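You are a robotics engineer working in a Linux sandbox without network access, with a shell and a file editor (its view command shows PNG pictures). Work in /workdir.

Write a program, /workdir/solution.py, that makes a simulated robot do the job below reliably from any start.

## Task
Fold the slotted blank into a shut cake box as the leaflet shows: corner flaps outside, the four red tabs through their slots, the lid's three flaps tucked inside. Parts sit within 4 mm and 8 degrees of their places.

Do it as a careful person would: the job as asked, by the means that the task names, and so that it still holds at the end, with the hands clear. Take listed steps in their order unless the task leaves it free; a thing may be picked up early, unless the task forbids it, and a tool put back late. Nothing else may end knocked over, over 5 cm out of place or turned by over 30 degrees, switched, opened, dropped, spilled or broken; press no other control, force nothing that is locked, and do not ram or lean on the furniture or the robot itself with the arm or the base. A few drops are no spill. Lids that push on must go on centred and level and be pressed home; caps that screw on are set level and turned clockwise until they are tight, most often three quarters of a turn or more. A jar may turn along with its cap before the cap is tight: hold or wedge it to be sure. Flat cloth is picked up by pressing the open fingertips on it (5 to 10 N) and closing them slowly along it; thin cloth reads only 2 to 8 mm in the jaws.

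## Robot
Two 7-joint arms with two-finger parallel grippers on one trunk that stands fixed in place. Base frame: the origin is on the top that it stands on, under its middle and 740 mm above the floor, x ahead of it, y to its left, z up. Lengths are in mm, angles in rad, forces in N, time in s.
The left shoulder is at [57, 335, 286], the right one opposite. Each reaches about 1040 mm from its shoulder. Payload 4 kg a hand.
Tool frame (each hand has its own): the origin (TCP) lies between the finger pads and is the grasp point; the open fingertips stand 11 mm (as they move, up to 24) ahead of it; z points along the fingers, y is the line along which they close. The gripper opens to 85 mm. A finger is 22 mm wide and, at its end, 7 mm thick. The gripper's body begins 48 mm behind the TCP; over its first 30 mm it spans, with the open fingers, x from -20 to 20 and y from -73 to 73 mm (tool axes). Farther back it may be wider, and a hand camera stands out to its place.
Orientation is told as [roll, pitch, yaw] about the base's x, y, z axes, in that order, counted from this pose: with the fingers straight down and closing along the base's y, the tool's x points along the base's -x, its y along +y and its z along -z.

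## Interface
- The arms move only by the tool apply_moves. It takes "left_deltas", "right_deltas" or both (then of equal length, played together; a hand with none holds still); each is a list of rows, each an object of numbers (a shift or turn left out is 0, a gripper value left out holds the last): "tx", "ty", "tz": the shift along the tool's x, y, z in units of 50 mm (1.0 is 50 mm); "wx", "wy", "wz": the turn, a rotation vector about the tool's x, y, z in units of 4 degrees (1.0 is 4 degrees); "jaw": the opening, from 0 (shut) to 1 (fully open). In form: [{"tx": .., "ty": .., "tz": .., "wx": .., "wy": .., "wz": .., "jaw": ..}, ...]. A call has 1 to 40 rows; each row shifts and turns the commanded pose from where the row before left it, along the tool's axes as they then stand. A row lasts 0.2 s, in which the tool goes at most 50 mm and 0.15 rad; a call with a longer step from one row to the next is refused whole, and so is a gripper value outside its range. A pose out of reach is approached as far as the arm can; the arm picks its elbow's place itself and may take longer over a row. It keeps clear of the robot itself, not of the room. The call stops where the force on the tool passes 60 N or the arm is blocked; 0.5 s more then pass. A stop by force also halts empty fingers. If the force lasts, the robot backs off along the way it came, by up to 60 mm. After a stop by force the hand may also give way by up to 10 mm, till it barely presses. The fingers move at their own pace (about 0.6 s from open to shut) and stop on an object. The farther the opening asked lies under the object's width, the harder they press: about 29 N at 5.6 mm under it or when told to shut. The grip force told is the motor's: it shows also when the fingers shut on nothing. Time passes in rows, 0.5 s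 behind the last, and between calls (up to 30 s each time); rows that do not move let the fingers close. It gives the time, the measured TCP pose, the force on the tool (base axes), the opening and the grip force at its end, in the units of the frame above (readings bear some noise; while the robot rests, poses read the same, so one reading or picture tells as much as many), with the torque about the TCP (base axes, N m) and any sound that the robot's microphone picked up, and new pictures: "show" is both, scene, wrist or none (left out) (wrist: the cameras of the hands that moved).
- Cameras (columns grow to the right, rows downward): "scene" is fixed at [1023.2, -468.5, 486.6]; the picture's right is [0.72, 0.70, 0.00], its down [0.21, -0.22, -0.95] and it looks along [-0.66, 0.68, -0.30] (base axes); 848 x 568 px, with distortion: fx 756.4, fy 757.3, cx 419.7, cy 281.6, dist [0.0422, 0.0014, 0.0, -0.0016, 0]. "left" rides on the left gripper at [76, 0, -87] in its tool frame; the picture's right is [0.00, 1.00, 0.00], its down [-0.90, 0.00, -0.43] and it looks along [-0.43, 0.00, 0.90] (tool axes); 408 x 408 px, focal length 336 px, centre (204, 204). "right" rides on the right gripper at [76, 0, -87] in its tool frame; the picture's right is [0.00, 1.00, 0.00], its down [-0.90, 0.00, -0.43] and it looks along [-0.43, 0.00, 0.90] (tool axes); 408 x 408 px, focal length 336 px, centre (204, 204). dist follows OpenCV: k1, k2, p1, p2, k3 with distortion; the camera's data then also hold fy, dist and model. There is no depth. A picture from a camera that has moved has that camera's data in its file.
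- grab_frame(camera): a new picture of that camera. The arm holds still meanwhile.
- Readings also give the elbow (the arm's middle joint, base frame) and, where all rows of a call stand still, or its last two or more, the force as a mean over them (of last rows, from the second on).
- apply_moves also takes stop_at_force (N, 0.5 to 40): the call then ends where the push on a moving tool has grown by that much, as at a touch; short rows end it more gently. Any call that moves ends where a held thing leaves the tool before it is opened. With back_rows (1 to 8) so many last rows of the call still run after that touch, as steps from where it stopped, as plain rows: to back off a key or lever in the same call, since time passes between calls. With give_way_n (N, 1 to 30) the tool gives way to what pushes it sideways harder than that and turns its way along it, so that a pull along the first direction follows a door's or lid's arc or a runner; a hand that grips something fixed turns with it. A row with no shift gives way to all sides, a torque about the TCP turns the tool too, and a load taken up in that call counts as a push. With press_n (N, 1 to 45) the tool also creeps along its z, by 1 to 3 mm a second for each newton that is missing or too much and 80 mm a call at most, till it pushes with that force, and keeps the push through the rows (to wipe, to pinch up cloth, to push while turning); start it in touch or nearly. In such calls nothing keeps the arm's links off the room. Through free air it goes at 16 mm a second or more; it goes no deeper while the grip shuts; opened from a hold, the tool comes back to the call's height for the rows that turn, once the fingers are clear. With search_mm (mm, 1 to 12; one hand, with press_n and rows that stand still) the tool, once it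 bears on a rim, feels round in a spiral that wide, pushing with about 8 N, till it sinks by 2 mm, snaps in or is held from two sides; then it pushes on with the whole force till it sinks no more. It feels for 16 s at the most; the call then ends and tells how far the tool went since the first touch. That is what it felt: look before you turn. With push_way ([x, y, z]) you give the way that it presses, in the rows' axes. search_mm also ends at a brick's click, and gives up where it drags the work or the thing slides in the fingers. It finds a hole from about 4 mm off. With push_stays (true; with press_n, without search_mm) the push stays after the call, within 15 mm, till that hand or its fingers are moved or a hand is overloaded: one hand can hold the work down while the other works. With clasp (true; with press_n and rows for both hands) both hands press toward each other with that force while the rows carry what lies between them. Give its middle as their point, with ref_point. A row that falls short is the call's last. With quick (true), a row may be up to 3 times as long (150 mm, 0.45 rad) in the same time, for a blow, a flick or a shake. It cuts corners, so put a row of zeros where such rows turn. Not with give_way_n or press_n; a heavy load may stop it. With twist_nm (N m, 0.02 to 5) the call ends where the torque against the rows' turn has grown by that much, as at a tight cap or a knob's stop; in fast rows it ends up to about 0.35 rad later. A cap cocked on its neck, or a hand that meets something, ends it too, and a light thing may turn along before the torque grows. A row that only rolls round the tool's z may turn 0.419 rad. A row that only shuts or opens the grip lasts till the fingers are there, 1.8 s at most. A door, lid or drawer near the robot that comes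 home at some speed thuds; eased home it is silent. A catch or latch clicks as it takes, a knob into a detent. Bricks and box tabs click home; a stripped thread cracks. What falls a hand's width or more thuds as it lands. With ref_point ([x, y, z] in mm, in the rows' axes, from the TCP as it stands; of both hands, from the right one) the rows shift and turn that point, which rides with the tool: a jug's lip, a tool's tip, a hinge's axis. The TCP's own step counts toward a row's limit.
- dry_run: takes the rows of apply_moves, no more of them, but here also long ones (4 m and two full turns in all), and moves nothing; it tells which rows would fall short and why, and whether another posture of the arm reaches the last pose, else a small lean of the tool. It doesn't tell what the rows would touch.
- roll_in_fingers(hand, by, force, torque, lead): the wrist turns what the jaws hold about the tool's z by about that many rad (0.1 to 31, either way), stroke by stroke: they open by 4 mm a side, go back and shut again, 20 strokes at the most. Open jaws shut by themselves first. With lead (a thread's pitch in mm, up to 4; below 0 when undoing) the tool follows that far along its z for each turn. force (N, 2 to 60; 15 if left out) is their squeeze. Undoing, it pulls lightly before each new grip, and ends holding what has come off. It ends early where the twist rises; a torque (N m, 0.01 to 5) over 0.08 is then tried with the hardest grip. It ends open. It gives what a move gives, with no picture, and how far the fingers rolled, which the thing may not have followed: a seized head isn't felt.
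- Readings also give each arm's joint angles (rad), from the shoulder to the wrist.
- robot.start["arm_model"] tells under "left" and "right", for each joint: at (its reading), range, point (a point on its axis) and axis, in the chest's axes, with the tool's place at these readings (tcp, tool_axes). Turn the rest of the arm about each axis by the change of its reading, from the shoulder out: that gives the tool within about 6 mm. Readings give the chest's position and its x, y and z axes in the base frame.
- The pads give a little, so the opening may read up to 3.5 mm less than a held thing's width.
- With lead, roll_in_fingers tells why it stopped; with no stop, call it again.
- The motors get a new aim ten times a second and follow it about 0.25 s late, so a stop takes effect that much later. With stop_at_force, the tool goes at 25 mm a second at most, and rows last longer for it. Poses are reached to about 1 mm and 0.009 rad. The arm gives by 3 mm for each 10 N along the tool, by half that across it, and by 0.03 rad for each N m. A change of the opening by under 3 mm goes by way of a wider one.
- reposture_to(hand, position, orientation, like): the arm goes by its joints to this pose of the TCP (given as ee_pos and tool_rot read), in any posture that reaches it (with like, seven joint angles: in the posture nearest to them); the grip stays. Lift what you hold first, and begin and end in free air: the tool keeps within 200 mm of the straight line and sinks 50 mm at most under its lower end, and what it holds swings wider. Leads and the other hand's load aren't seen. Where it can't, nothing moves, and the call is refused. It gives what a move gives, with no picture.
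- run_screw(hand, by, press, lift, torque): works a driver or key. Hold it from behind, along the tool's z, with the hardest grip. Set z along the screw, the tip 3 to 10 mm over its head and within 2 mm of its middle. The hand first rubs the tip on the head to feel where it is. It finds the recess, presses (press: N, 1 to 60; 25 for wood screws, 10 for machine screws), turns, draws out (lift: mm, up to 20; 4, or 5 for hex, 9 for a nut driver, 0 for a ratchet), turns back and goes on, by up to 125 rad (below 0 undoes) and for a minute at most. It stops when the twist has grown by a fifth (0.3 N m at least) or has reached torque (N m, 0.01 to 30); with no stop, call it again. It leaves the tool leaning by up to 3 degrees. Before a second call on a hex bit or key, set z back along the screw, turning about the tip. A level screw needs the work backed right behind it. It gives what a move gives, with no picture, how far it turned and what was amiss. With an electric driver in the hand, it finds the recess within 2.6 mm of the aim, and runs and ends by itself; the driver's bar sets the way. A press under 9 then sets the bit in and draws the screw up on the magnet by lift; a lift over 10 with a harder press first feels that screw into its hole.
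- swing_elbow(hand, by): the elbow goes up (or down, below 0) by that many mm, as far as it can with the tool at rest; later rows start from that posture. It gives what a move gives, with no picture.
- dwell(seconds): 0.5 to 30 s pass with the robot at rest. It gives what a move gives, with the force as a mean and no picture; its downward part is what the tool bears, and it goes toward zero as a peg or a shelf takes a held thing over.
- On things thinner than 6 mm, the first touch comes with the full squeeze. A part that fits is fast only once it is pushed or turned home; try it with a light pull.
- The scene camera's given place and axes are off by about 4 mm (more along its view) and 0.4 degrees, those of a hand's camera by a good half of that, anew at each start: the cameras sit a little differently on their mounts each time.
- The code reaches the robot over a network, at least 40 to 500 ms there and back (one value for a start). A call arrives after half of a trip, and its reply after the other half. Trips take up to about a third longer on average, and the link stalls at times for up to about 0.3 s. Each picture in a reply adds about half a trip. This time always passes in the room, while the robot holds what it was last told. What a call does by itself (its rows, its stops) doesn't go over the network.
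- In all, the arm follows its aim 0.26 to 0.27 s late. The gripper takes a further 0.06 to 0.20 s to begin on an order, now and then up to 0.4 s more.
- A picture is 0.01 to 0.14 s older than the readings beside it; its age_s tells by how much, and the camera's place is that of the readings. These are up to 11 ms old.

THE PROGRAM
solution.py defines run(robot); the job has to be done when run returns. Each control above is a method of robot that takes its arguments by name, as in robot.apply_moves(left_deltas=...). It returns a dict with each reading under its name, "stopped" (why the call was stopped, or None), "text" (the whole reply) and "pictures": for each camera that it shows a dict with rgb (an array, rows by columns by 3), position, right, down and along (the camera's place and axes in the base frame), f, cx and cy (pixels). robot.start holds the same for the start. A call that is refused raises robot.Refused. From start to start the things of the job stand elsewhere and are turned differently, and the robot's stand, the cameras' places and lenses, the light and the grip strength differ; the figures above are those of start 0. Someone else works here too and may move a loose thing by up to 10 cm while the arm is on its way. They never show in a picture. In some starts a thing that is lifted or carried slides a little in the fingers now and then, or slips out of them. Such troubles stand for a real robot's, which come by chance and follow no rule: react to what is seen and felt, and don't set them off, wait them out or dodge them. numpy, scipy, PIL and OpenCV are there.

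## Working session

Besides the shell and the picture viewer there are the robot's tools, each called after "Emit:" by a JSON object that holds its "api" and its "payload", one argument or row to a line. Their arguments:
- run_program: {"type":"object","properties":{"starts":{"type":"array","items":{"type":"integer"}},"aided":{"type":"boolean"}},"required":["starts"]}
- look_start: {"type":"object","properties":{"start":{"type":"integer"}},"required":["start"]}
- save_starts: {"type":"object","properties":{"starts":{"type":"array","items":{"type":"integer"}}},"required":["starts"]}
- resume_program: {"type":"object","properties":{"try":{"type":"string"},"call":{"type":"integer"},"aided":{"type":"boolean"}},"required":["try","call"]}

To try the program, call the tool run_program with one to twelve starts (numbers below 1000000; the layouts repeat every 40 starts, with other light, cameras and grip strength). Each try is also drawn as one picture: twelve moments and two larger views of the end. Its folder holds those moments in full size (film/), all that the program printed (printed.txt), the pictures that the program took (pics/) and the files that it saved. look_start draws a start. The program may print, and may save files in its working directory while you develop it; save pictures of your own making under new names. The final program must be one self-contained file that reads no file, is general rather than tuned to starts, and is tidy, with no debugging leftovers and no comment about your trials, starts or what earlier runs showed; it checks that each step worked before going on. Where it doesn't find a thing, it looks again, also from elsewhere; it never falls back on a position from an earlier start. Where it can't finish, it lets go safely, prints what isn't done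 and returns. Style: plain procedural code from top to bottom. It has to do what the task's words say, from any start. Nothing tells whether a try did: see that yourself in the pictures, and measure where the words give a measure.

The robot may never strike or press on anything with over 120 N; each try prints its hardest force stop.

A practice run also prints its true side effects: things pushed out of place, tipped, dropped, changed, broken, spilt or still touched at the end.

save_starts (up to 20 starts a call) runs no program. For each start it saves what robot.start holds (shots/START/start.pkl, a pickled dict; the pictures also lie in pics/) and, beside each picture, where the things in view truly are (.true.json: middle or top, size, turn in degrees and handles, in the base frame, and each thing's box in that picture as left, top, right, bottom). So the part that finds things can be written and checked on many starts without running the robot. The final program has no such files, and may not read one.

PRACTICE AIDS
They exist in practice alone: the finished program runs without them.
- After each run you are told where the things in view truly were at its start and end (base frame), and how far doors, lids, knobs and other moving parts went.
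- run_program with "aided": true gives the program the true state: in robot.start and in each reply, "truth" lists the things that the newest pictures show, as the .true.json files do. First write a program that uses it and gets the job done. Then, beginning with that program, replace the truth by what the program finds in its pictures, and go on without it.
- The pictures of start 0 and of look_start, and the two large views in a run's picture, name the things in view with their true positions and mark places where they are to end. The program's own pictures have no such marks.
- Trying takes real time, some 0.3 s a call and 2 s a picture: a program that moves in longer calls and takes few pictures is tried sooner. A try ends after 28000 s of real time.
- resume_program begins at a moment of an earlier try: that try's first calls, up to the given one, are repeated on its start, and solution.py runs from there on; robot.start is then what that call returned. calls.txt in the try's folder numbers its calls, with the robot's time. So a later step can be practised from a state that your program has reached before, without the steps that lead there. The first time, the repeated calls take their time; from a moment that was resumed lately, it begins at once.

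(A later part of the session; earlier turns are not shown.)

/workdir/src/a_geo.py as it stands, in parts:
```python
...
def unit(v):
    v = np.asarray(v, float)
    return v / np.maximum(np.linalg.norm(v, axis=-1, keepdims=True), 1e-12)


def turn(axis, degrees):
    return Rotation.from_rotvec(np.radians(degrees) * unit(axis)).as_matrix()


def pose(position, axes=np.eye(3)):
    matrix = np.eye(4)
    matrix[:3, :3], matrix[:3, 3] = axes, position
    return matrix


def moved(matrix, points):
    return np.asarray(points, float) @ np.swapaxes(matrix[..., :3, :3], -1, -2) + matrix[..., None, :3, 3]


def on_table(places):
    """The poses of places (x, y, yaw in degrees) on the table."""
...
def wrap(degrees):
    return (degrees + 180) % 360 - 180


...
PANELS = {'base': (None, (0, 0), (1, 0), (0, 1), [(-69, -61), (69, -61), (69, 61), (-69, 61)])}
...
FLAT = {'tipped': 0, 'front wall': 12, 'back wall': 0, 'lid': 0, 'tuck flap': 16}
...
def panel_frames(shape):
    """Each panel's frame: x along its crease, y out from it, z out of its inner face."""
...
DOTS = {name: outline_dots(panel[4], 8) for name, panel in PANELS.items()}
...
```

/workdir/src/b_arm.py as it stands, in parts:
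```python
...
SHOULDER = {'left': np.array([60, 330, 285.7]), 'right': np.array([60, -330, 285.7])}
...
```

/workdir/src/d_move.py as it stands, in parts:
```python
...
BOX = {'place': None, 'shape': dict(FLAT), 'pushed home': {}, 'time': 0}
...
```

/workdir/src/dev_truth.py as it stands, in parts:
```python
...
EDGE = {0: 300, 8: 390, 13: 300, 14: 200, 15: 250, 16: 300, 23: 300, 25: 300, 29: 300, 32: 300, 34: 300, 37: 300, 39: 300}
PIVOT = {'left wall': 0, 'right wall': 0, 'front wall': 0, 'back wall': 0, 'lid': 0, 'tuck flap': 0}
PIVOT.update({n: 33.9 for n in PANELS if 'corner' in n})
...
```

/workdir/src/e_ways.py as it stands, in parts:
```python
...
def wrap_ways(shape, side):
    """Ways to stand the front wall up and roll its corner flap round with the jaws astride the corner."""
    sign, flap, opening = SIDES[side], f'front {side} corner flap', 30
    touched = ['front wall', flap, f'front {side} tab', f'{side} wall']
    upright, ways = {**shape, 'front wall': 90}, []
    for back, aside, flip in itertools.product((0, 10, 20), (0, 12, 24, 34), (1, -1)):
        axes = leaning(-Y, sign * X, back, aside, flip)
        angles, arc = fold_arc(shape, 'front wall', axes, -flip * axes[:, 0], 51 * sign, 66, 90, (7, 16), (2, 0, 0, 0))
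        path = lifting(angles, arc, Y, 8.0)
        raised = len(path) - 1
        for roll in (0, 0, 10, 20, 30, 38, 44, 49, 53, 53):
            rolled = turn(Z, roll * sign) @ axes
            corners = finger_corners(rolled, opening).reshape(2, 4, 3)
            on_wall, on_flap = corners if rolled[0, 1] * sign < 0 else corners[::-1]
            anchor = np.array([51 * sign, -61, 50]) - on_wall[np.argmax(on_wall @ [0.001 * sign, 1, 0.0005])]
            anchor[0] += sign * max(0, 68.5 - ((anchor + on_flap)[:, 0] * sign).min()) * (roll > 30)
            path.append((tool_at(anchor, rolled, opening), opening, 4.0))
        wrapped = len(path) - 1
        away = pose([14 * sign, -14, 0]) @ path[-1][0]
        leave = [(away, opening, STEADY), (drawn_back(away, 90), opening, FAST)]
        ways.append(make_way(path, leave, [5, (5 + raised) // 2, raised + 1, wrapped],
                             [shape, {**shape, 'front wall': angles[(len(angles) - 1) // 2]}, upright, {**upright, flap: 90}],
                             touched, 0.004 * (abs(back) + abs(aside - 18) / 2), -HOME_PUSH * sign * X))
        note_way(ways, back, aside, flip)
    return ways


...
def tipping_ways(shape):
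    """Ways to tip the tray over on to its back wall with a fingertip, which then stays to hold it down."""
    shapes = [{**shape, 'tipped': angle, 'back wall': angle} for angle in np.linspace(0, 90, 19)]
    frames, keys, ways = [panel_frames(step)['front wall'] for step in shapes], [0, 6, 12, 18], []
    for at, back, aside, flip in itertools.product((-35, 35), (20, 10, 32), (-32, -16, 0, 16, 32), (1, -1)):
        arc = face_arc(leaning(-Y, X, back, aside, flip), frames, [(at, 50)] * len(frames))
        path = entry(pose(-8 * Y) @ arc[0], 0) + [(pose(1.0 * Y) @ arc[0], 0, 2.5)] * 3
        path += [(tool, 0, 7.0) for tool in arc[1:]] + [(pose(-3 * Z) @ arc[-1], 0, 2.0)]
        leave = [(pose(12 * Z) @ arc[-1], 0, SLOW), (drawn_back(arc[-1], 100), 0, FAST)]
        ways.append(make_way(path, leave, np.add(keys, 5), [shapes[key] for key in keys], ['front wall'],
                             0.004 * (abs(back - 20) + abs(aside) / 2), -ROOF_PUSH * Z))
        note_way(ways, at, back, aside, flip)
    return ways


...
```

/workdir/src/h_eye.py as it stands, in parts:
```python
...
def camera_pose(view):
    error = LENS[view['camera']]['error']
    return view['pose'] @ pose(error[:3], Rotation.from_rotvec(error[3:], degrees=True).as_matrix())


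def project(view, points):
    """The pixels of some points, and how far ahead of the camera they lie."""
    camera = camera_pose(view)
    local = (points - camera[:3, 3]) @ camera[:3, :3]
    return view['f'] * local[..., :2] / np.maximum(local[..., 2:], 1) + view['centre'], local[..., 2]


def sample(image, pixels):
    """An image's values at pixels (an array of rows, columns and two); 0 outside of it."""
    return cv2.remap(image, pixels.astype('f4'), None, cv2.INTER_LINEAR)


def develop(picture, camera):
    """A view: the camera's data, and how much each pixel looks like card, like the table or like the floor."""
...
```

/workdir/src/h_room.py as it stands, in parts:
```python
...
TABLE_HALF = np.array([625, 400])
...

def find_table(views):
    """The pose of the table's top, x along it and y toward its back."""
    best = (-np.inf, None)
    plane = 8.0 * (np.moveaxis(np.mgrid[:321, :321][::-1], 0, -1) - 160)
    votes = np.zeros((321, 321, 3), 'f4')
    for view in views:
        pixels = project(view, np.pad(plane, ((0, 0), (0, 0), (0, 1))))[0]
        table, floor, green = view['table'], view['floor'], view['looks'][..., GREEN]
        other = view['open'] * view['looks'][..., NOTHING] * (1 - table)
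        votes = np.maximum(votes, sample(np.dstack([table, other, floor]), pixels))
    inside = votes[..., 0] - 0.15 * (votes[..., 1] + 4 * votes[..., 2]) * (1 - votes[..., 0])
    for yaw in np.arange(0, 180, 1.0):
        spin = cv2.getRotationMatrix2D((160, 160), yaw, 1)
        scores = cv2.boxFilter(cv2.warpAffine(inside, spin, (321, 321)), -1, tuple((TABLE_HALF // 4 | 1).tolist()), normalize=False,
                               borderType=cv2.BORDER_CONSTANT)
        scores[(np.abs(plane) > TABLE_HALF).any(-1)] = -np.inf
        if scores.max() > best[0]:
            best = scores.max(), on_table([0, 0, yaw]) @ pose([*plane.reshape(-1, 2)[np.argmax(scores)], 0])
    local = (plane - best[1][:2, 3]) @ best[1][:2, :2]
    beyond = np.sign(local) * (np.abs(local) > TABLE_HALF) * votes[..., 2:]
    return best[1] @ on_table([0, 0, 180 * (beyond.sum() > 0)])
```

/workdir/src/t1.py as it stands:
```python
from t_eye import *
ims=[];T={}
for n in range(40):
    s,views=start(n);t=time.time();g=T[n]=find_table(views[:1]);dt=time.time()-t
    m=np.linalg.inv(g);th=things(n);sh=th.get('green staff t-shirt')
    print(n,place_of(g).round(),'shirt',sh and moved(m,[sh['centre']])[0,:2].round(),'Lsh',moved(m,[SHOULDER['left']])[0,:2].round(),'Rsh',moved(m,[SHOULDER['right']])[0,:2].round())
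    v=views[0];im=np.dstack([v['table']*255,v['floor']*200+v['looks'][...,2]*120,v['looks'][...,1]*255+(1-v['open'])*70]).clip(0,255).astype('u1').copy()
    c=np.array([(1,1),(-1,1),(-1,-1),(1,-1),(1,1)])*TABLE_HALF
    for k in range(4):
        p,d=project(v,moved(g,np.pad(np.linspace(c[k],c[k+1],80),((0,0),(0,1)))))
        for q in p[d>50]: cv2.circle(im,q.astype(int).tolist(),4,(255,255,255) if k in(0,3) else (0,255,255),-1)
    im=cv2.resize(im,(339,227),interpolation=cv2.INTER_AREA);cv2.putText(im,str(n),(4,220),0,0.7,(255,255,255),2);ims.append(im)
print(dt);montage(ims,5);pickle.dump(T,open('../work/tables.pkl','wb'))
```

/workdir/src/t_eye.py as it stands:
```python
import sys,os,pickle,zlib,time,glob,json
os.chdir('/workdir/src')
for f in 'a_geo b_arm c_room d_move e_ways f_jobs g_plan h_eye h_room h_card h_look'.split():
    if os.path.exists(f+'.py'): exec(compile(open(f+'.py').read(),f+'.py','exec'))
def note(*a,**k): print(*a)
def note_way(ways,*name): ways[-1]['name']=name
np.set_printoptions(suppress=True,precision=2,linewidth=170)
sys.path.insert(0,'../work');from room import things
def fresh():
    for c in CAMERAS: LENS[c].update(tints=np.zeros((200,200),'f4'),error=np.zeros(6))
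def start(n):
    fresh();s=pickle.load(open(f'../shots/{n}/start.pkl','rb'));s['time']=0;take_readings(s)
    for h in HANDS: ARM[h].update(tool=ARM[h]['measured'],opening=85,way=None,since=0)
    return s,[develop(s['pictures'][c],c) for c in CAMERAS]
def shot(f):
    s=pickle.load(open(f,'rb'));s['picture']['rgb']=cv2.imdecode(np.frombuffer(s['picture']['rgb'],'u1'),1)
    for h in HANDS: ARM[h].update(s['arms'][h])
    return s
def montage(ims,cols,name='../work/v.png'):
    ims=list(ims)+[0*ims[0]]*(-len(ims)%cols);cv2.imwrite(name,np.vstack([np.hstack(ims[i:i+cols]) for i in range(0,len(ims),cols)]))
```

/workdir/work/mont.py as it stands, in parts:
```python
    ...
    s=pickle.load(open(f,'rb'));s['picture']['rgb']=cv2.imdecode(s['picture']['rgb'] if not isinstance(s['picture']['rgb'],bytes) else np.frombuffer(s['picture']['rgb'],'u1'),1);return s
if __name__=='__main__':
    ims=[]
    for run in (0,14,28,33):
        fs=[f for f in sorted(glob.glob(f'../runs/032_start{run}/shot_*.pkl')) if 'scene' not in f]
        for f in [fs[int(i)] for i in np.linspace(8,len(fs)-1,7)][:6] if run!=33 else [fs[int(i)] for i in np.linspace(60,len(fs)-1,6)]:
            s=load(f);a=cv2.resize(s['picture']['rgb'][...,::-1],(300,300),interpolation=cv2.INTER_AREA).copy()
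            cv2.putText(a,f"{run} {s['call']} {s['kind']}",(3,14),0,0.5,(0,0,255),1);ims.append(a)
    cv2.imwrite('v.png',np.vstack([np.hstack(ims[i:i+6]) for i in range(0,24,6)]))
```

View /workdir/work/v.png

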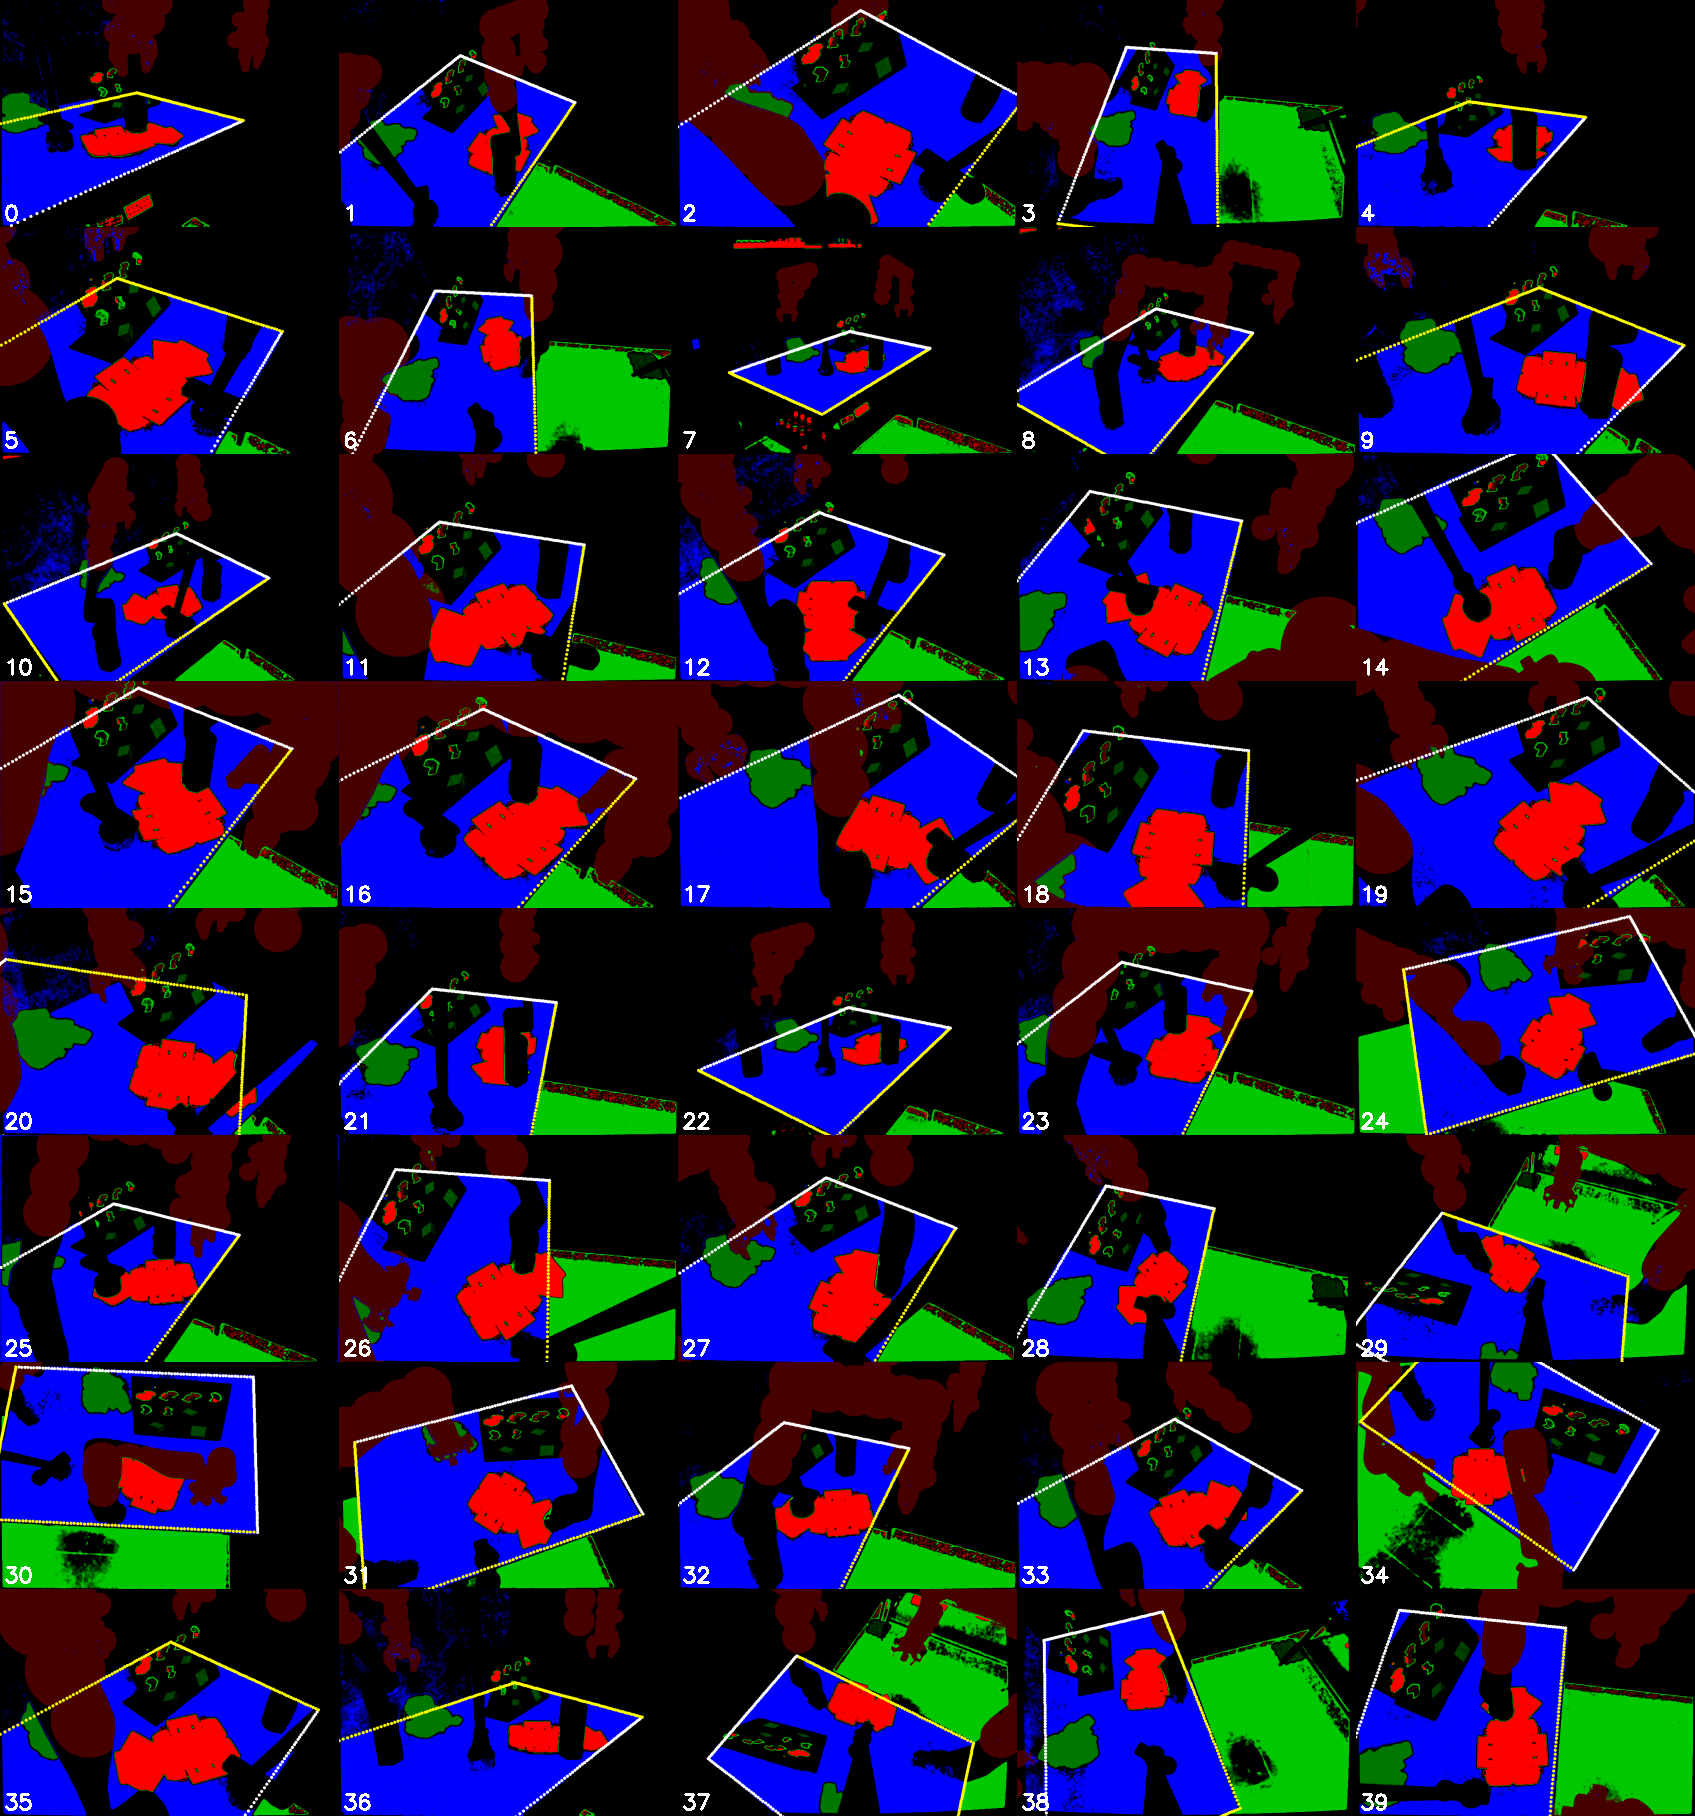

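```bash
cd /workdir/src; python3 - <<'E'
s=open('h_room.py').read()
i=s.index('def find_table')
s=s[:i]+'''def find_table(view):
    """The pose of the table's top: x along it, y toward its back."""
    plane = 8.0 * (np.moveaxis(np.mgrid[:321, :321][::-1], 0, -1) - 160)
    pixels = project(view, np.pad(plane, ((0, 0), (0, 0), (0, 1))))[0]
    table, floor, seen, (plain, tan, green, _) = (sample(view[name], pixels).T for name in ('table', 'floor', 'open', 'looks'))
    votes = (table - (0.15 * seen * plain + 0.6 * floor) * (1 - table)).T
    feet, best = np.array([[0, 0], SHOULDER['left'][:2], SHOULDER['right'][:2]]), (-np.inf, None)
    for yaw in range(180):
        turned = cv2.warpAffine(votes, cv2.getRotationMatrix2D((160, 160), yaw, 1), (321, 321))
        scores = cv2.blur(turned, (TABLE_HALF // 4 | 1).tolist(), borderType=cv2.BORDER_CONSTANT)
        for foot in feet @ turn(Z, yaw)[:2, :2]:
            scores[(np.abs(plane - foot) > TABLE_HALF - 20).any(-1)] = -np.inf
        if scores.max() > best[0]:
            best = scores.max(), on_table([0, 0, yaw]) @ pose([*plane.reshape(-1, 2)[np.argmax(scores)], 0])
    local = (plane - best[1][:2, 3]) @ best[1][:2, :2]
    on_top = (np.abs(local) < TABLE_HALF).all(-1)
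    # The green things stand farther back than the blank.
    ahead, behind = (np.average(local[..., 1], weights=on_top * colour.T + 1e-9) for colour in (tan, green))
    return best[1] @ on_table([0, 0, 180 * (ahead > behind)])
'''
open('h_room.py','w').write(s)
E
sed -i 's/find_table(views\[:1\])/find_table(views[0])/' t1.py; python3 t1.py | awk '{printf "%s %s %s %s %s | ", $1,$2,$3,$4,$5} END {print ""}' | cut -c1-1500
cat > h_card.py <<'E'


# ---------------------------------------------------------------- seeing the card

NAMES = list(PANELS)
CREASES = NAMES[1:]
HALF_THICK = 0.8
CANVAS_LOW, CANVAS_SIZE, CANVAS_SCALE = np.array([-75, -65]), np.array([780, 760]), 4
MIDDLES = np.array([DOTS[name].mean(0) for name in NAMES], 'f4')


def paint(name):
    """A panel's looks on its inner face, on its outer face and on its cut edge."""
    faces = np.zeros((3, *CANVAS_SIZE[::-1]), 'u1')
    outline = np.array(PANELS[name][4])
    holes = [[(y, 8.7), (y + 7.7, 8.7), (y + 7.7, 30.3), (y, 30.3)] for y in (-32.9, 25.2) if name in ('left wall', 'right wall')]
    holes += [[(9 * np.cos(a), 66.2 - 7 * np.sin(a)) for a in np.linspace(0, np.pi, 9)]] * (name == 'front wall')
    for face, look in zip(faces, (TAN, {'base': TAN, 'lid': PRINTED, 'back wall': PRINTED}.get(name, GREEN), GREEN)):
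        for polygon, value in [(outline, look)] + [(hole, NOTHING) for hole in holes]:
            cv2.fillPoly(face, [np.rint((np.array(polygon) - CANVAS_LOW) * CANVAS_SCALE).astype('i4')], value)
    if name.endswith('tab'):
        faces[:2, ndimage.binary_erosion(faces[2], iterations=CANVAS_SCALE)] = RED
    return faces


def rim(name):
    """Points on a panel's outline, the outline's direction there, and the number of each point's side."""
    corners, rows = np.pad(np.array(PANELS[name][4], float), ((0, 0), (0, 1))), []
    for side, (a, b) in enumerate(zip(corners, np.roll(corners, -1, 0))):
        count = int(np.linalg.norm(b - a) / 4) + 1
        rows += [(*(a + (b - a) * share), *unit(b - a), side) for share in (np.arange(count) + 0.5) / count]
    return np.array(rows)


def rides_on(name, crease):
    return name == crease or name != 'base' and rides_on(PANELS[name][0], crease)


FACES = np.array([paint(name) for name in NAMES])
RIM = np.vstack([np.pad(rim(name), ((0, 0), (0, 1)), constant_values=index) for index, name in enumerate(NAMES)])
RIM_PANEL = RIM[:, 7].astype(int)
RIM_SIDE = 10 * RIM_PANEL + RIM[:, 6].astype(int)
RIDES = np.array([[rides_on(name, crease) for crease in CREASES] for name in NAMES])


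def frames_at(place, shape):
    return on_table(place) @ np.array(list(panel_frames(shape).values()))


def cast(view, pixels, frames, panels=np.arange(len(NAMES))):
    """What these pixels should show of some panels, and how far ahead of the camera it lies."""
    local = (np.linalg.inv(frames[panels]) @ camera_pose(view)).astype('f4')
    rays = np.pad((pixels.reshape(-1, 2) - view['centre']) / view['f'], ((0, 0), (0, 1)), constant_values=1).astype('f4')
    looks, depths = np.zeros(len(rays), 'u1'), np.full(len(rays), np.inf, 'f4')
    for panel, camera in zip(panels, local):
        eye, ways = camera[:3, 3], rays @ camera[:3, :3].T
        outer = int(eye[2] < 0)
        near, far = ((HALF_THICK * sign * (1 - 2 * outer) - eye[2]) / (ways[:, 2] + 1e-9) for sign in (1, -1))
        closest = ways @ (MIDDLES[panel] - eye) / (ways ** 2).sum(1)
        for face, depth in ((outer, near), (2, np.minimum(np.maximum(closest, near), far))):
            spots = (eye[:2] + depth[:, None] * ways[:, :2] - CANVAS_LOW) * CANVAS_SCALE + 0.5
            hits = np.flatnonzero((depth > 0) & (depth < depths) & (spots > 0).all(1) & (spots < CANVAS_SIZE).all(1))
            shown = FACES[panel, face, spots[hits, 1].astype(int), spots[hits, 0].astype(int)]
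            hits = hits[shown > 0]
            looks[hits], depths[hits] = shown[shown > 0], depth[hits]
    return looks.reshape(pixels.shape[:-1]), depths.reshape(pixels.shape[:-1])


def likeness(view, pixels, surely):
    """How well some pixels fit each look. With surely, only the table and the floor count as no card."""
    looks = sample(view['looks'], pixels)
    if surely:
        looks[..., NOTHING] = sample(view['table'], pixels) + sample(view['floor'], pixels)
    return np.concatenate([looks, looks[..., TAN, None] + looks[..., GREEN, None]], -1)


def picked(scores, looks):
    return np.take_along_axis(scores, looks[..., None].astype(int), -1)[..., 0]


# What is believed, as one vector with a covariance: the place, the creases, and each camera's error.
FIRST_CAMERA = 3 + len(CREASES)
FIRST_DOUBT = np.r_[8, 8, 4, [1.5] * len(CREASES), [4, 4, 7, 0.4, 0.4, 0.4], [2.5, 2.5, 2.5, 0.25, 0.25, 0.25] * 2]
DOUBT = {'covariance': np.diag(FIRST_DOUBT ** 2), 'unseen': set()}


def belief():
    return np.r_[BOX['place'], [BOX['shape'][name] for name in CREASES], *[LENS[camera]['error'] for camera in CAMERAS]]


def believe(vector):
    BOX['place'] = vector[:3].copy()
    BOX['shape'].update(zip(CREASES, vector[3:FIRST_CAMERA].tolist()))
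    for camera, error in zip(CAMERAS, vector[FIRST_CAMERA:].reshape(-1, 6)):
        LENS[camera]['error'] = error.copy()


def doubt(mm=0.0, creases=(), degrees=0.0):
    """Widens the doubt about the place and about some creases."""
    extra = np.r_[mm, mm, mm / 2, [degrees * (name in creases) for name in CREASES], [0] * 18]
    DOUBT['covariance'] = DOUBT['covariance'] + np.diag(extra ** 2)


def edge_offsets(view, reach):
    """Looks across the card's visible edges. Returns how far off each one lies in pixels, how the belief
    moves it, its weight, and whether it was found."""
    frames, camera = frames_at(BOX['place'], BOX['shape']), camera_pose(view)
    points = moved(frames[RIM_PANEL], RIM[:, None, :3])[:, 0]
    pixels, depths = project(view, points)
    along = project(view, moved(frames[RIM_PANEL], RIM[:, None, :3] + RIM[:, None, 3:6])[:, 0])[0] - pixels
    normals = unit(along[:, ::-1] * [1, -1])
    shown = (depths > 40) & (sample(view['open'], pixels[:, None] + np.array([[-4], [0], [4]]) * normals[:, None]).min(1) > 0.5)
    shown[shown] = cast(view, pixels[shown], frames)[1] > depths[shown] - 5
    expected = np.zeros((len(points), 15), 'u1')
    expected[shown] = cast(view, pixels[shown, None] + np.linspace(-3.5, 3.5, 15)[:, None] * normals[shown, None], frames)[0]
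    shown &= (expected[:, :, None] != expected[:, None]).mean((1, 2)) > 0.25
    shown &= np.linalg.norm(along, axis=1) * depths / view['f'] > 0.2
    if not shown.any():
        return np.zeros(0), np.zeros((0, len(FIRST_DOUBT))), np.zeros(0), np.zeros(0, bool)
    points, pixels, depths, normals, expected = (array[shown] for array in (points, pixels, depths, normals, expected))
    steps = np.arange(-2 * reach, 2 * reach + 1) / 2
    scores = likeness(view, pixels[:, None] + np.arange(-2 * reach - 7, 2 * reach + 8)[:, None] / 2 * normals[:, None], False)
    match = np.mean([picked(scores[:, k:k + len(steps)], expected[:, k, None]) for k in range(15)], 0)
    best = np.argmax(match - 0.12 * np.abs(steps) / reach, 1).clip(1, len(steps) - 2)
    before, peak, after = match[np.arange(len(best))[:, None], best[:, None] + [-1, 0, 1]].T
    offsets = steps[best] + 0.25 * ((after - before) / np.maximum(2 * peak - before - after, 1e-3)).clip(-2, 2)
    found = (peak > 0.7) & (peak > match[:, :2].max(1) + 0.08) & (peak > match[:, -2:].max(1) + 0.08)
    local = (points - camera[:3, 3]) @ camera[:3, :3]
    pull = np.c_[normals, -(normals * local[:, :2]).sum(1) / depths] * (view['f'] / depths)[:, None]
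    push, jacobian = pull @ camera[:3, :3].T, np.zeros((len(points), len(FIRST_DOUBT)))
    jacobian[:, :3] = np.c_[push[:, :2], np.radians(np.cross(points - [*BOX['place'][:2], 0], push)[:, 2])]
    turning = np.einsum('nkd,kd->nk', np.cross(points[:, None] - frames[1:, :3, 3], push[:, None]), np.cross(frames[1:, :3, 1], frames[1:, :3, 2]))
    jacobian[:, 3:FIRST_CAMERA] = np.radians(turning) * RIDES[RIM_PANEL[shown]] * [name not in BOX['level'] for name in CREASES]
    first = FIRST_CAMERA + 6 * CAMERAS.index(view['camera'])
    jacobian[:, first:first + 6] = np.c_[-pull, np.radians(np.cross(pull, local))]
    sharing = np.bincount(RIM_SIDE[shown])[RIM_SIDE[shown]]
    return offsets, jacobian, 1 / (0.5 ** 2 + sharing * (0.25 ** 2 + (0.3 * view['f'] / depths) ** 2)), found


def fit_edges(views):
    """Updates the belief from the edges in some views. Returns how many of them then fit, and how many don't."""
    prior, trust = belief(), np.linalg.inv(DOUBT['covariance'])
    for reach in (18, 9, 4, 3):
        offsets, jacobian, weights, found = map(np.concatenate, zip(*[edge_offsets(view, reach) for view in views]))
        change, start = np.zeros(len(prior)), belief()
        for scale in np.geomspace(reach, 0.6 + reach / 8, 6):
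            firm = weights * found / (1 + ((offsets - jacobian @ change) / scale) ** 2) ** 2
            sureness = trust + jacobian.T * firm @ jacobian
            change = np.linalg.solve(sureness, jacobian.T @ (firm * offsets) + trust @ (prior - start))
        believe(start + change)
    DOUBT['covariance'] = np.linalg.inv(sureness)
    fitting = found & (np.abs(offsets - jacobian @ change) < 1.5)
    return fitting.sum(), (~fitting).sum()
E
cat > t3.py <<'E'
from t_eye import *
run=sys.argv[1];fs=sorted(glob.glob(f'../runs/032_start{run}/shot_*.pkl'));fresh();ims=[]
def draw(s,v,size=408):
    H,W=v['table'].shape;px=np.moveaxis(np.mgrid[:H,:W][::-1],0,-1).astype('f4');L=cast(v,px,frames_at(BOX['place'],BOX['shape']))[0]
    im=s['picture']['rgb'][...,::-1].copy();im[v['open']<0.5]//=2;e=(L!=np.roll(L,1,0))|(L!=np.roll(L,1,1));im[e]=(255,0,255)
    if W>408:
        c=project(v,np.array([*BOX['place'][:2],30]))[0].astype(int).clip(140,[W-140,H-140]);im=im[c[1]-140:c[1]+140,c[0]-140:c[0]+140]
    im=cv2.resize(im,(size,size));cv2.putText(im,f"{s['call']} {s['kind']}",(3,14),0,0.5,(0,0,255),1);return im
if __name__=='__main__':
  show=set(map(int,sys.argv[2:]));first=True;E=[]
  for f in fs:
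    s=shot(f);t=time.time();v=develop(s['picture'],s['camera']);t1=time.time()
    if s['kind']=='start' and s['camera']!='scene' or s['kind']=='survey': continue
    true={**s['shape'],**s['now']};true['tipped']=90*(s['true'][3]>45)
    BOX['level']=[n for n in('back wall','lid') if abs(true[n]-true['tipped']*(n!='lid'))<3 and (n!='lid' or true['tipped'] or true['back wall']<3)]
    if first: BOX['place']=s['true'][:3]+[3,-3,2];BOX['shape']=dict(FLAT);first=False;last=s['true'][:3]
    ch=[n for n in CREASES if abs(true[n]-BOX['shape'][n])>8];BOX['shape'].update({n:true[n]+3 for n in ch},tipped=true['tipped']);BOX['shape'].update({n:true['tipped']*(n!='lid') for n in BOX['level']})
    if np.abs(s['true'][:3]-last).max()>8: BOX['place']=s['true'][:3]+[3,-3,2];doubt(5)
    last=s['true'][:3]
    if s['kind']!='calib': doubt(2 if s['kind']!='stock' else 0.5,CREASES,1.0)
    doubt(0,ch,5)
    g,b=fit_edges([v]);e=BOX['place']-s['true'][:3];e[2]=wrap(e[2]);sd=np.sqrt(np.diag(DOUBT['covariance']))
    bad={''.join(w[0] for w in n.split()):round(BOX['shape'][n]-a) for n,a in s['now'].items() if abs(BOX['shape'][n]-a)>(6 if 'tab' in n else 3)}
    E.append((s['kind'],*e))
    if 'v' in os.environ or np.abs(e).max()>1.5 or b>g/2 or s['kind']=='calib': print(s['call'],s['kind'],s['camera'],g,b,e.round(1),sd[:3].round(1),bad)
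    if s['call'] in show: ims.append(draw(s,v))
  print('t',t1-t,time.time()-t1,{c:LENS[c]['error'] for c in CAMERAS})
  for k in('aim','inspect','stock'): a=np.array([e[1:] for e in E if e[0]==k]);print(k,a.mean(0),a.std(0),np.abs(a).max(0))
  if ims: montage(ims,4)
E
OMP_NUM_THREADS=1 python3 t3.py 33 17 43 80 126 189 222 275 354 
```

```text
0 [-80. 160. 90.] shirt | 1 [321. -90. -46.] shirt | 2 [344. 104. -90.] shirt | 3 [251. -97. -44.] shirt | 4 [ 317. -136. -45.] | 5 [352. 120. -90.] shirt | 6 [313. -79. -44.] shirt | 7 [ 243. -107. -45.] | 8 [-85. 162. 89.] shirt | 9 [231. -32. -46.] shirt | 10 [ 324. -107. -92.] | 11 [360. -88. -90.] shirt | 12 [344. -8. -90.] shirt | 13 [-104. -72. 90.] shirt | 14 [-208. 56. 90.] shirt | 15 [-160. 96. 90.] shirt | 16 [-102. 52. 88.] shirt | 17 [362. 98. -91.] shirt | 18 [360. 24. -90.] shirt | 19 [361. 13. -93.] shirt | 20 [192. 68. -45.] shirt | 21 [ 322. -175. -45.] | 22 [ 275. -146. -46.] | 23 [-96. 136. 90.] shirt | 24 [368. 88. -90.] shirt | 25 [-97. 38. 91.] shirt | 26 [ 360. -192. -90.] | 27 [ 352. -184. -90.] | 28 [208. -56. -90.] shirt | 29 [-112. 160. 90.] shirt | 30 [ 328. -102. -45.] | 31 [ 360. -112. -90.] | 32 [-96. 16. 90.] shirt | 33 [354. 114. -91.] shirt | 34 [-128. 64. 90.] shirt | 35 [368. 104. -90.] shirt | 36 [209. -21. -46.] shirt | 37 [-105. 46. 91.] shirt | 38 [ 293. -131. -43.] | 39 [-104. 136. 90.] shirt | 0.4118309020996094     | 
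0 start scene 307 187 [ 0.  -0.5  0.1] [5.5 5.2 0.4] {}
14 stock scene 308 186 [ 0.7 -1.5  0.1] [5.4 5.1 0.4] {}
16 calib left 228 91 [-0.9 -0.2  0.3] [2.4 2.4 0.2] {}
18 calib left 130 55 [-0.6 -0.8  0.3] [0.2 0.2 0.2] {}
20 calib left 226 147 [-0.2 -0.8  0.2] [0.1 0.1 0.2] {}
22 calib left 146 86 [-0.2 -0.8  0.1] [0.1 0.1 0.2] {}
25 calib right 224 95 [-0.2 -0.8  0.1] [0.1 0.1 0.1] {}
27 calib right 107 91 [-0.1 -0.9  0.1] [0.1 0.1 0.1] {}
29 calib right 183 195 [ 0.1 -0.9  0.1] [0.1 0.1 0.1] {}
31 calib right 127 116 [ 0.  -0.9  0.1] [0.1 0.1 0.1] {}
34 aim left 85 51 [-1.6  0.8  0.8] [0.4 0.4 0.2] {}
39 aim right 100 45 [ 2.3 -1.  -0.3] [0.3 0.4 0.2] {}
43 inspect right 72 69 [ 1.5 -1.7  0.1] [0.4 0.4 0.2] {'lw': 3}
46 inspect left 84 65 [-1.1  0.1  0.4] [0.5 0.4 0.2] {'lw': 3}
48 stock scene 303 165 [-0.9 -0.6  0.2] [0.3 0.3 0.2] {}
54 stock scene 217 199 [-0.9 -0.5  0.3] [0.6 0.4 0.2] {'lw': 7}
56 aim left 135 107 [-0.6 -1.5 -0.3] [0.2 0.3 0.2] {'lw': 6}
61 aim right 109 53 [ 0.5 -2.6 -0.2] [0.4 0.3 0.2] {'lw': 6}
65 inspect right 91 62 [ 0.4 -2.8 -0. ] [0.3 0.3 0.2] {'lw': 6}
68 inspect left 125 97 [-0.2 -1.1 -0.5] [0.2 0.3 0.2] {'lw': 6}
72 aim left 69 68 [-1.1 -0.3  0.3] [0.3 0.4 0.2] {'flcf': -5}
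77 aim right 128 62 [-0.1 -2.1  0.8] [0.4 0.3 0.2] {'flcf': -5}
80 inspect right 147 62 [-0.2 -2.1  0.7] [0.4 0.3 0.1] {'flcf': -6}
85 stock scene 320 164 [-0.9 -0.8  0.3] [0.3 0.3 0.1] {'frcf': 5, 'flcf': -6}
87 aim right 133 105 [ 1.3 -2.  -0.1] [0.2 0.3 0.1] {'flcf': -7, 'frcf': 4}
99 inspect right 143 88 [ 1.3 -1.4 -0.1] [0.3 0.3 0.1] {'flcf': -7, 'frcf': 4}
101 stock scene 313 171 [ 0.1 -1.2  0.1] [0.3 0.3 0.1] {'frcf': 4, 'flcf': -8}
103 aim right 150 91 [ 0.7 -1.5  0.1] [0.2 0.3 0.1] {'frcf': 4, 'rdf': -3}
114 inspect right 132 103 [ 2.1 -1.4 -0.5] [0.3 0.3 0.2] {'frcf': 4}
116 stock scene 319 166 [ 0.4 -1.3 -0. ] [0.3 0.3 0.1] {'frcf': 3, 'flcf': -7}
118 aim left 104 42 [-0.2 -1.7 -0.4] [0.3 0.3 0.1] {'flcf': -6}
123 aim right 41 37 [ 2.4  0.1 -1.1] [0.4 0.9 0.4] {'flcf': -4}
126 inspect right 46 34 [ 2.7  0.5 -1.3] [0.4 0.9 0.5] {}
129 inspect left 91 56 [-0.2 -1.4 -0.2] [0.3 0.3 0.1] {}
131 stock scene 320 168 [-0.  -1.2 -0. ] [0.3 0.3 0.1] {}
133 aim left 56 26 [-0.  -1.6 -0.3] [0.3 0.6 0.2] {}
137 aim right 47 28 [ 2.3  0.6 -1. ] [0.3 0.7 0.4] {}
140 inspect right 51 27 [ 2.3  0.4 -0.9] [0.3 0.9 0.5] {}
143 inspect left 51 28 [-0.1 -1.5 -0.2] [0.3 0.6 0.2] {}
145 stock scene 327 164 [-0.  -1.2 -0. ] [0.3 0.3 0.1] {'blcf': -3}
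147 aim left 140 97 [-0.6 -0.5 -0.2] [0.3 0.2 0.1] {'blcf': -4}
152 aim right 54 55 [-0.2 -1.6  0.6] [0.8 0.4 0.3] {'blcf': -3}
155 inspect right 69 58 [-0.3 -2.1  0.5] [0.5 0.3 0.2] {'blcf': 5}
158 inspect left 121 104 [-0.6 -0.5 -0.1] [0.3 0.3 0.2] {'blcf': 4}
167 aim right 154 46 [ 0.3 -2.9 -0.5] [0.3 0.3 0.2] {'rdf': -3, 'blcf': 4}
170 inspect right 149 69 [ 0.1 -2.6 -0.3] [0.3 0.3 0.2] {'rdf': -4, 'blcf': 4}
173 inspect left 89 50 [-0.5 -1.3  0. ] [0.3 0.3 0.1] {'blcf': 4, 'rdf': -4}
177 aim right 68 14 [ 1.  -1.5 -0.3] [0.5 0.4 0.2] {'blt': -7, 'blcf': 3, 'flcf': -3, 'rdf': -3}
189 inspect left 15 68 [-0.8 -1.4 -0.2] [0.7 0.8 0.5] {'blt': -7, 'blcf': 3, 'rdf': -3}
192 inspect right 44 38 [ 0.4 -1.2 -0.1] [0.4 0.3 0.2] {'blt': -7, 'blcf': 3, 'flcf': -3, 'rdf': -3}
196 aim right 51 44 [ 0.6 -1.5 -0. ] [0.4 0.3 0.2] {'blt': -7, 'blcf': 4, 'flcf': -4, 'rdf': -3}
201 aim left 160 77 [-1.7 -1.4  0.5] [0.3 0.3 0.2] {'blt': -7, 'blcf': 4, 'frcf': 3, 'rdf': -3}
210 inspect left 121 123 [-0.2 -0.3  0.2] [0.4 0.3 0.2] {'frcf': 4, 'rdf': -3}
213 inspect right 46 48 [-0.1 -0.6  0.3] [0.5 0.3 0.2] {'frcf': 3, 'rdf': -3}
217 aim right 74 77 [ 1.2 -2.8  0.1] [0.3 0.4 0.2] {'rdf': -3, 'brt': -8}
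222 aim left 161 81 [-1.  -1.4 -0.2] [0.3 0.3 0.2] {'rdf': -3, 'frcf': 3, 'brt': -8}
229 aim right 125 84 [-0.6 -0.2  0.8] [0.7 0.5 0.3] {'frcf': 3, 'brt': -8, 'rdf': -3}
236 inspect left 274 160 [-1.1 -1.8 -0.2] [0.3 0.4 0.2] {'frcf': 3, 'brt': -8, 'blcf': 3, 'rdf': -4}
238 stock scene 377 128 [-1.3 -1.5  0.2] [0.3 0.4 0.2] {'frcf': 5, 'rw': -4, 'blcf': 4, 'rdf': -4}
240 aim left 74 125 [-1.3 -1.  -0. ] [0.3 0.4 0.2] {'frcf': 5, 'rw': -4, 'rdf': -4}
244 stock scene 390 123 [-1.6 -0.7  0.2] [0.4 0.5 0.2] {'frcf': 6, 'rw': -4, 'brcf': 3, 'lw': 3}
246 aim left 209 85 [-1.1 -1.7 -0.2] [0.3 0.3 0.2] {'frcf': 6, 'rw': -4, 'lw': 4}
250 aim right 78 93 [ 0.1 -2.5 -0.5] [0.5 0.6 0.2] {'frcf': 5, 'fw': 3, 'rdf': -3, 'lw': 4}
257 inspect right 141 62 [ 0.  -2.9 -0.6] [0.4 0.6 0.3] {'frcf': 3, 'rdf': -3, 'lw': 4}
260 inspect left 177 89 [-1.7 -2.5 -0.1] [0.3 0.3 0.2] {'fw': 3, 'frcf': 3, 'lw': 4, 'rdf': -4}
262 stock scene 408 97 [-1.1 -2.1  0.2] [0.3 0.4 0.2] {'frcf': 4, 'fw': 4, 'lw': 5, 'rdf': -3}
264 aim left 225 99 [-0.7 -2.8 -0.7] [0.3 0.3 0.2] {'fw': 4, 'frcf': 4, 'lw': 5}
268 aim right 57 29 [ 1.  -3.6 -0.8] [0.7 1.  0.4] {'frcf': 4, 'fw': 4, 'lw': 5}
272 inspect right 74 96 [ 1.3 -1.3 -0.1] [0.8 1.2 0.4] {'frcf': 4, 'fw': 4, 'lw': 5}
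275 inspect left 242 94 [-0.8 -2.9 -0.7] [0.3 0.3 0.2] {'fw': 4, 'frcf': 4, 'rw': -7, 'lw': 6}
277 stock scene 410 163 [-0.8 -3.1 -0.3] [0.3 0.4 0.2] {'frcf': 6, 'fw': 5, 'rw': -5, 'lw': 6, 'tf': 4}
279 aim right 158 219 [-0.  -0.1  1.4] [0.3 0.5 0.2] {'fw': 3, 'lw': 6, 'frcf': 5, 'rw': -6, 'tf': 4}
285 aim left 89 59 [-3.3  0.3  1.1] [0.6 0.5 0.3] {'lw': 6, 'rw': -6, 'tf': 4}
292 inspect right 162 174 [ 0.2 -0.9  0.8] [0.3 0.5 0.3] {'lw': 6, 'blcf': 3, 'rw': -6, 'tf': 5}
296 aim left 192 34 [-1.9 -0.7 -0.2] [0.3 0.3 0.1] {'rw': -5, 'lw': 6, 'blcf': 3, 'tf': 5}
300 aim right 168 88 [-0.6 -2.5 -0.3] [0.3 0.5 0.2] {'lw': 7, 'rw': -5, 'tf': 4}
306 inspect right 161 128 [ 0.2 -2.  -0.5] [0.3 0.5 0.2] {'lw': 8, 'frcf': 3, 'rw': -5, 'tf': 4}
309 inspect left 171 65 [-1.  -1.7 -0.4] [0.3 0.4 0.2] {'fw': 4, 'rw': -5, 'lw': 7, 'tf': 4}
311 stock scene 364 144 [-1.1 -1.9 -0.1] [0.3 0.4 0.2] {'frcf': 7, 'fw': 4, 'rw': -4, 'lw': 6, 'tf': 4}
313 aim left 301 91 [-1.3 -2.  -0.3] [0.2 0.4 0.2] {'fw': 4, 'frcf': 8, 'rw': -4, 'lw': 6, 'tf': 3}
317 aim right 113 72 [ 0.  -4.1 -0.8] [0.5 0.9 0.4] {'fw': 3, 'frcf': 4, 'lw': 6, 'tf': 3}
324 inspect right 129 56 [-0.5 -4.5 -1.2] [0.5 0.8 0.4] {'fw': 3, 'frcf': 3, 'lw': 6, 'tf': 3}
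327 inspect left 283 122 [-0.1 -4.5 -1.5] [0.3 0.4 0.2] {'frcf': 3, 'lw': 6, 'tf': 4}
329 stock scene 343 160 [ 0.  -4.7 -1.2] [0.3 0.4 0.2] {'frcf': 4, 'fw': 3, 'lw': 8, 'tf': 4}
331 aim left 297 72 [-2.5 -1.2 -0.2] [0.3 0.3 0.2] {'fw': 3, 'frcf': 4, 'lw': 7, 'blcf': 5, 'tf': 4}
335 aim right 113 43 [ 0.8 -2.9 -0.1] [0.4 0.6 0.3] {'fw': 3, 'lw': 7, 'frcf': 3, 'blcf': 5, 'tf': 4}
339 inspect right 238 62 [ 2.3 -2.8 -0.2] [0.3 0.4 0.1] {'lw': 7, 'blt': -8, 'frcf': 3, 'blcf': 6, 'tf': 3}
342 inspect left 306 69 [-2.3 -1.4 -0.2] [0.3 0.4 0.2] {'frcf': 3, 'blt': -8, 'blcf': 6, 'tf': 4}
346 aim left 85 57 [-0.8 -2.  -0.2] [0.3 0.5 0.2] {'frcf': 4, 'fw': 4, 'tf': 4, 'lw': 3, 'blt': -8}
351 stock scene 302 220 [ 2.  -2.   0.6] [0.6 0.4 0.2] {'frcf': 5, 'brcf': 4, 'blt': -7, 'blcf': 4}
354 aim right 48 97 [ 3.3 -1.5  0.8] [1.  1.8 0.4] {'frcf': 5, 'tf': 4, 'blt': -7, 'blcf': 5}
t 0.024628400802612305 0.535703182220459 {'scene': array([-1.32,  0.37, -1.32,  0.4 ,  0.31, -0.09]), 'left': array([-1.3 ,  0.3 , -0.57, -0.32, -0.02,  0.12]), 'right': array([ 0.57, -0.07,  0.78, -0.07,  0.13, -0.06])}
aim [-0.09 -1.47 -0.03] [1.32 1.08 0.54] [3.34 4.05 1.38]
inspect [ 0.01 -1.45 -0.13] [1.15 1.2  0.6 ] [2.69 4.52 1.55]
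stock [-0.35 -1.47  0.05] [0.8  0.91 0.33] [2.01 4.74 1.19]
```

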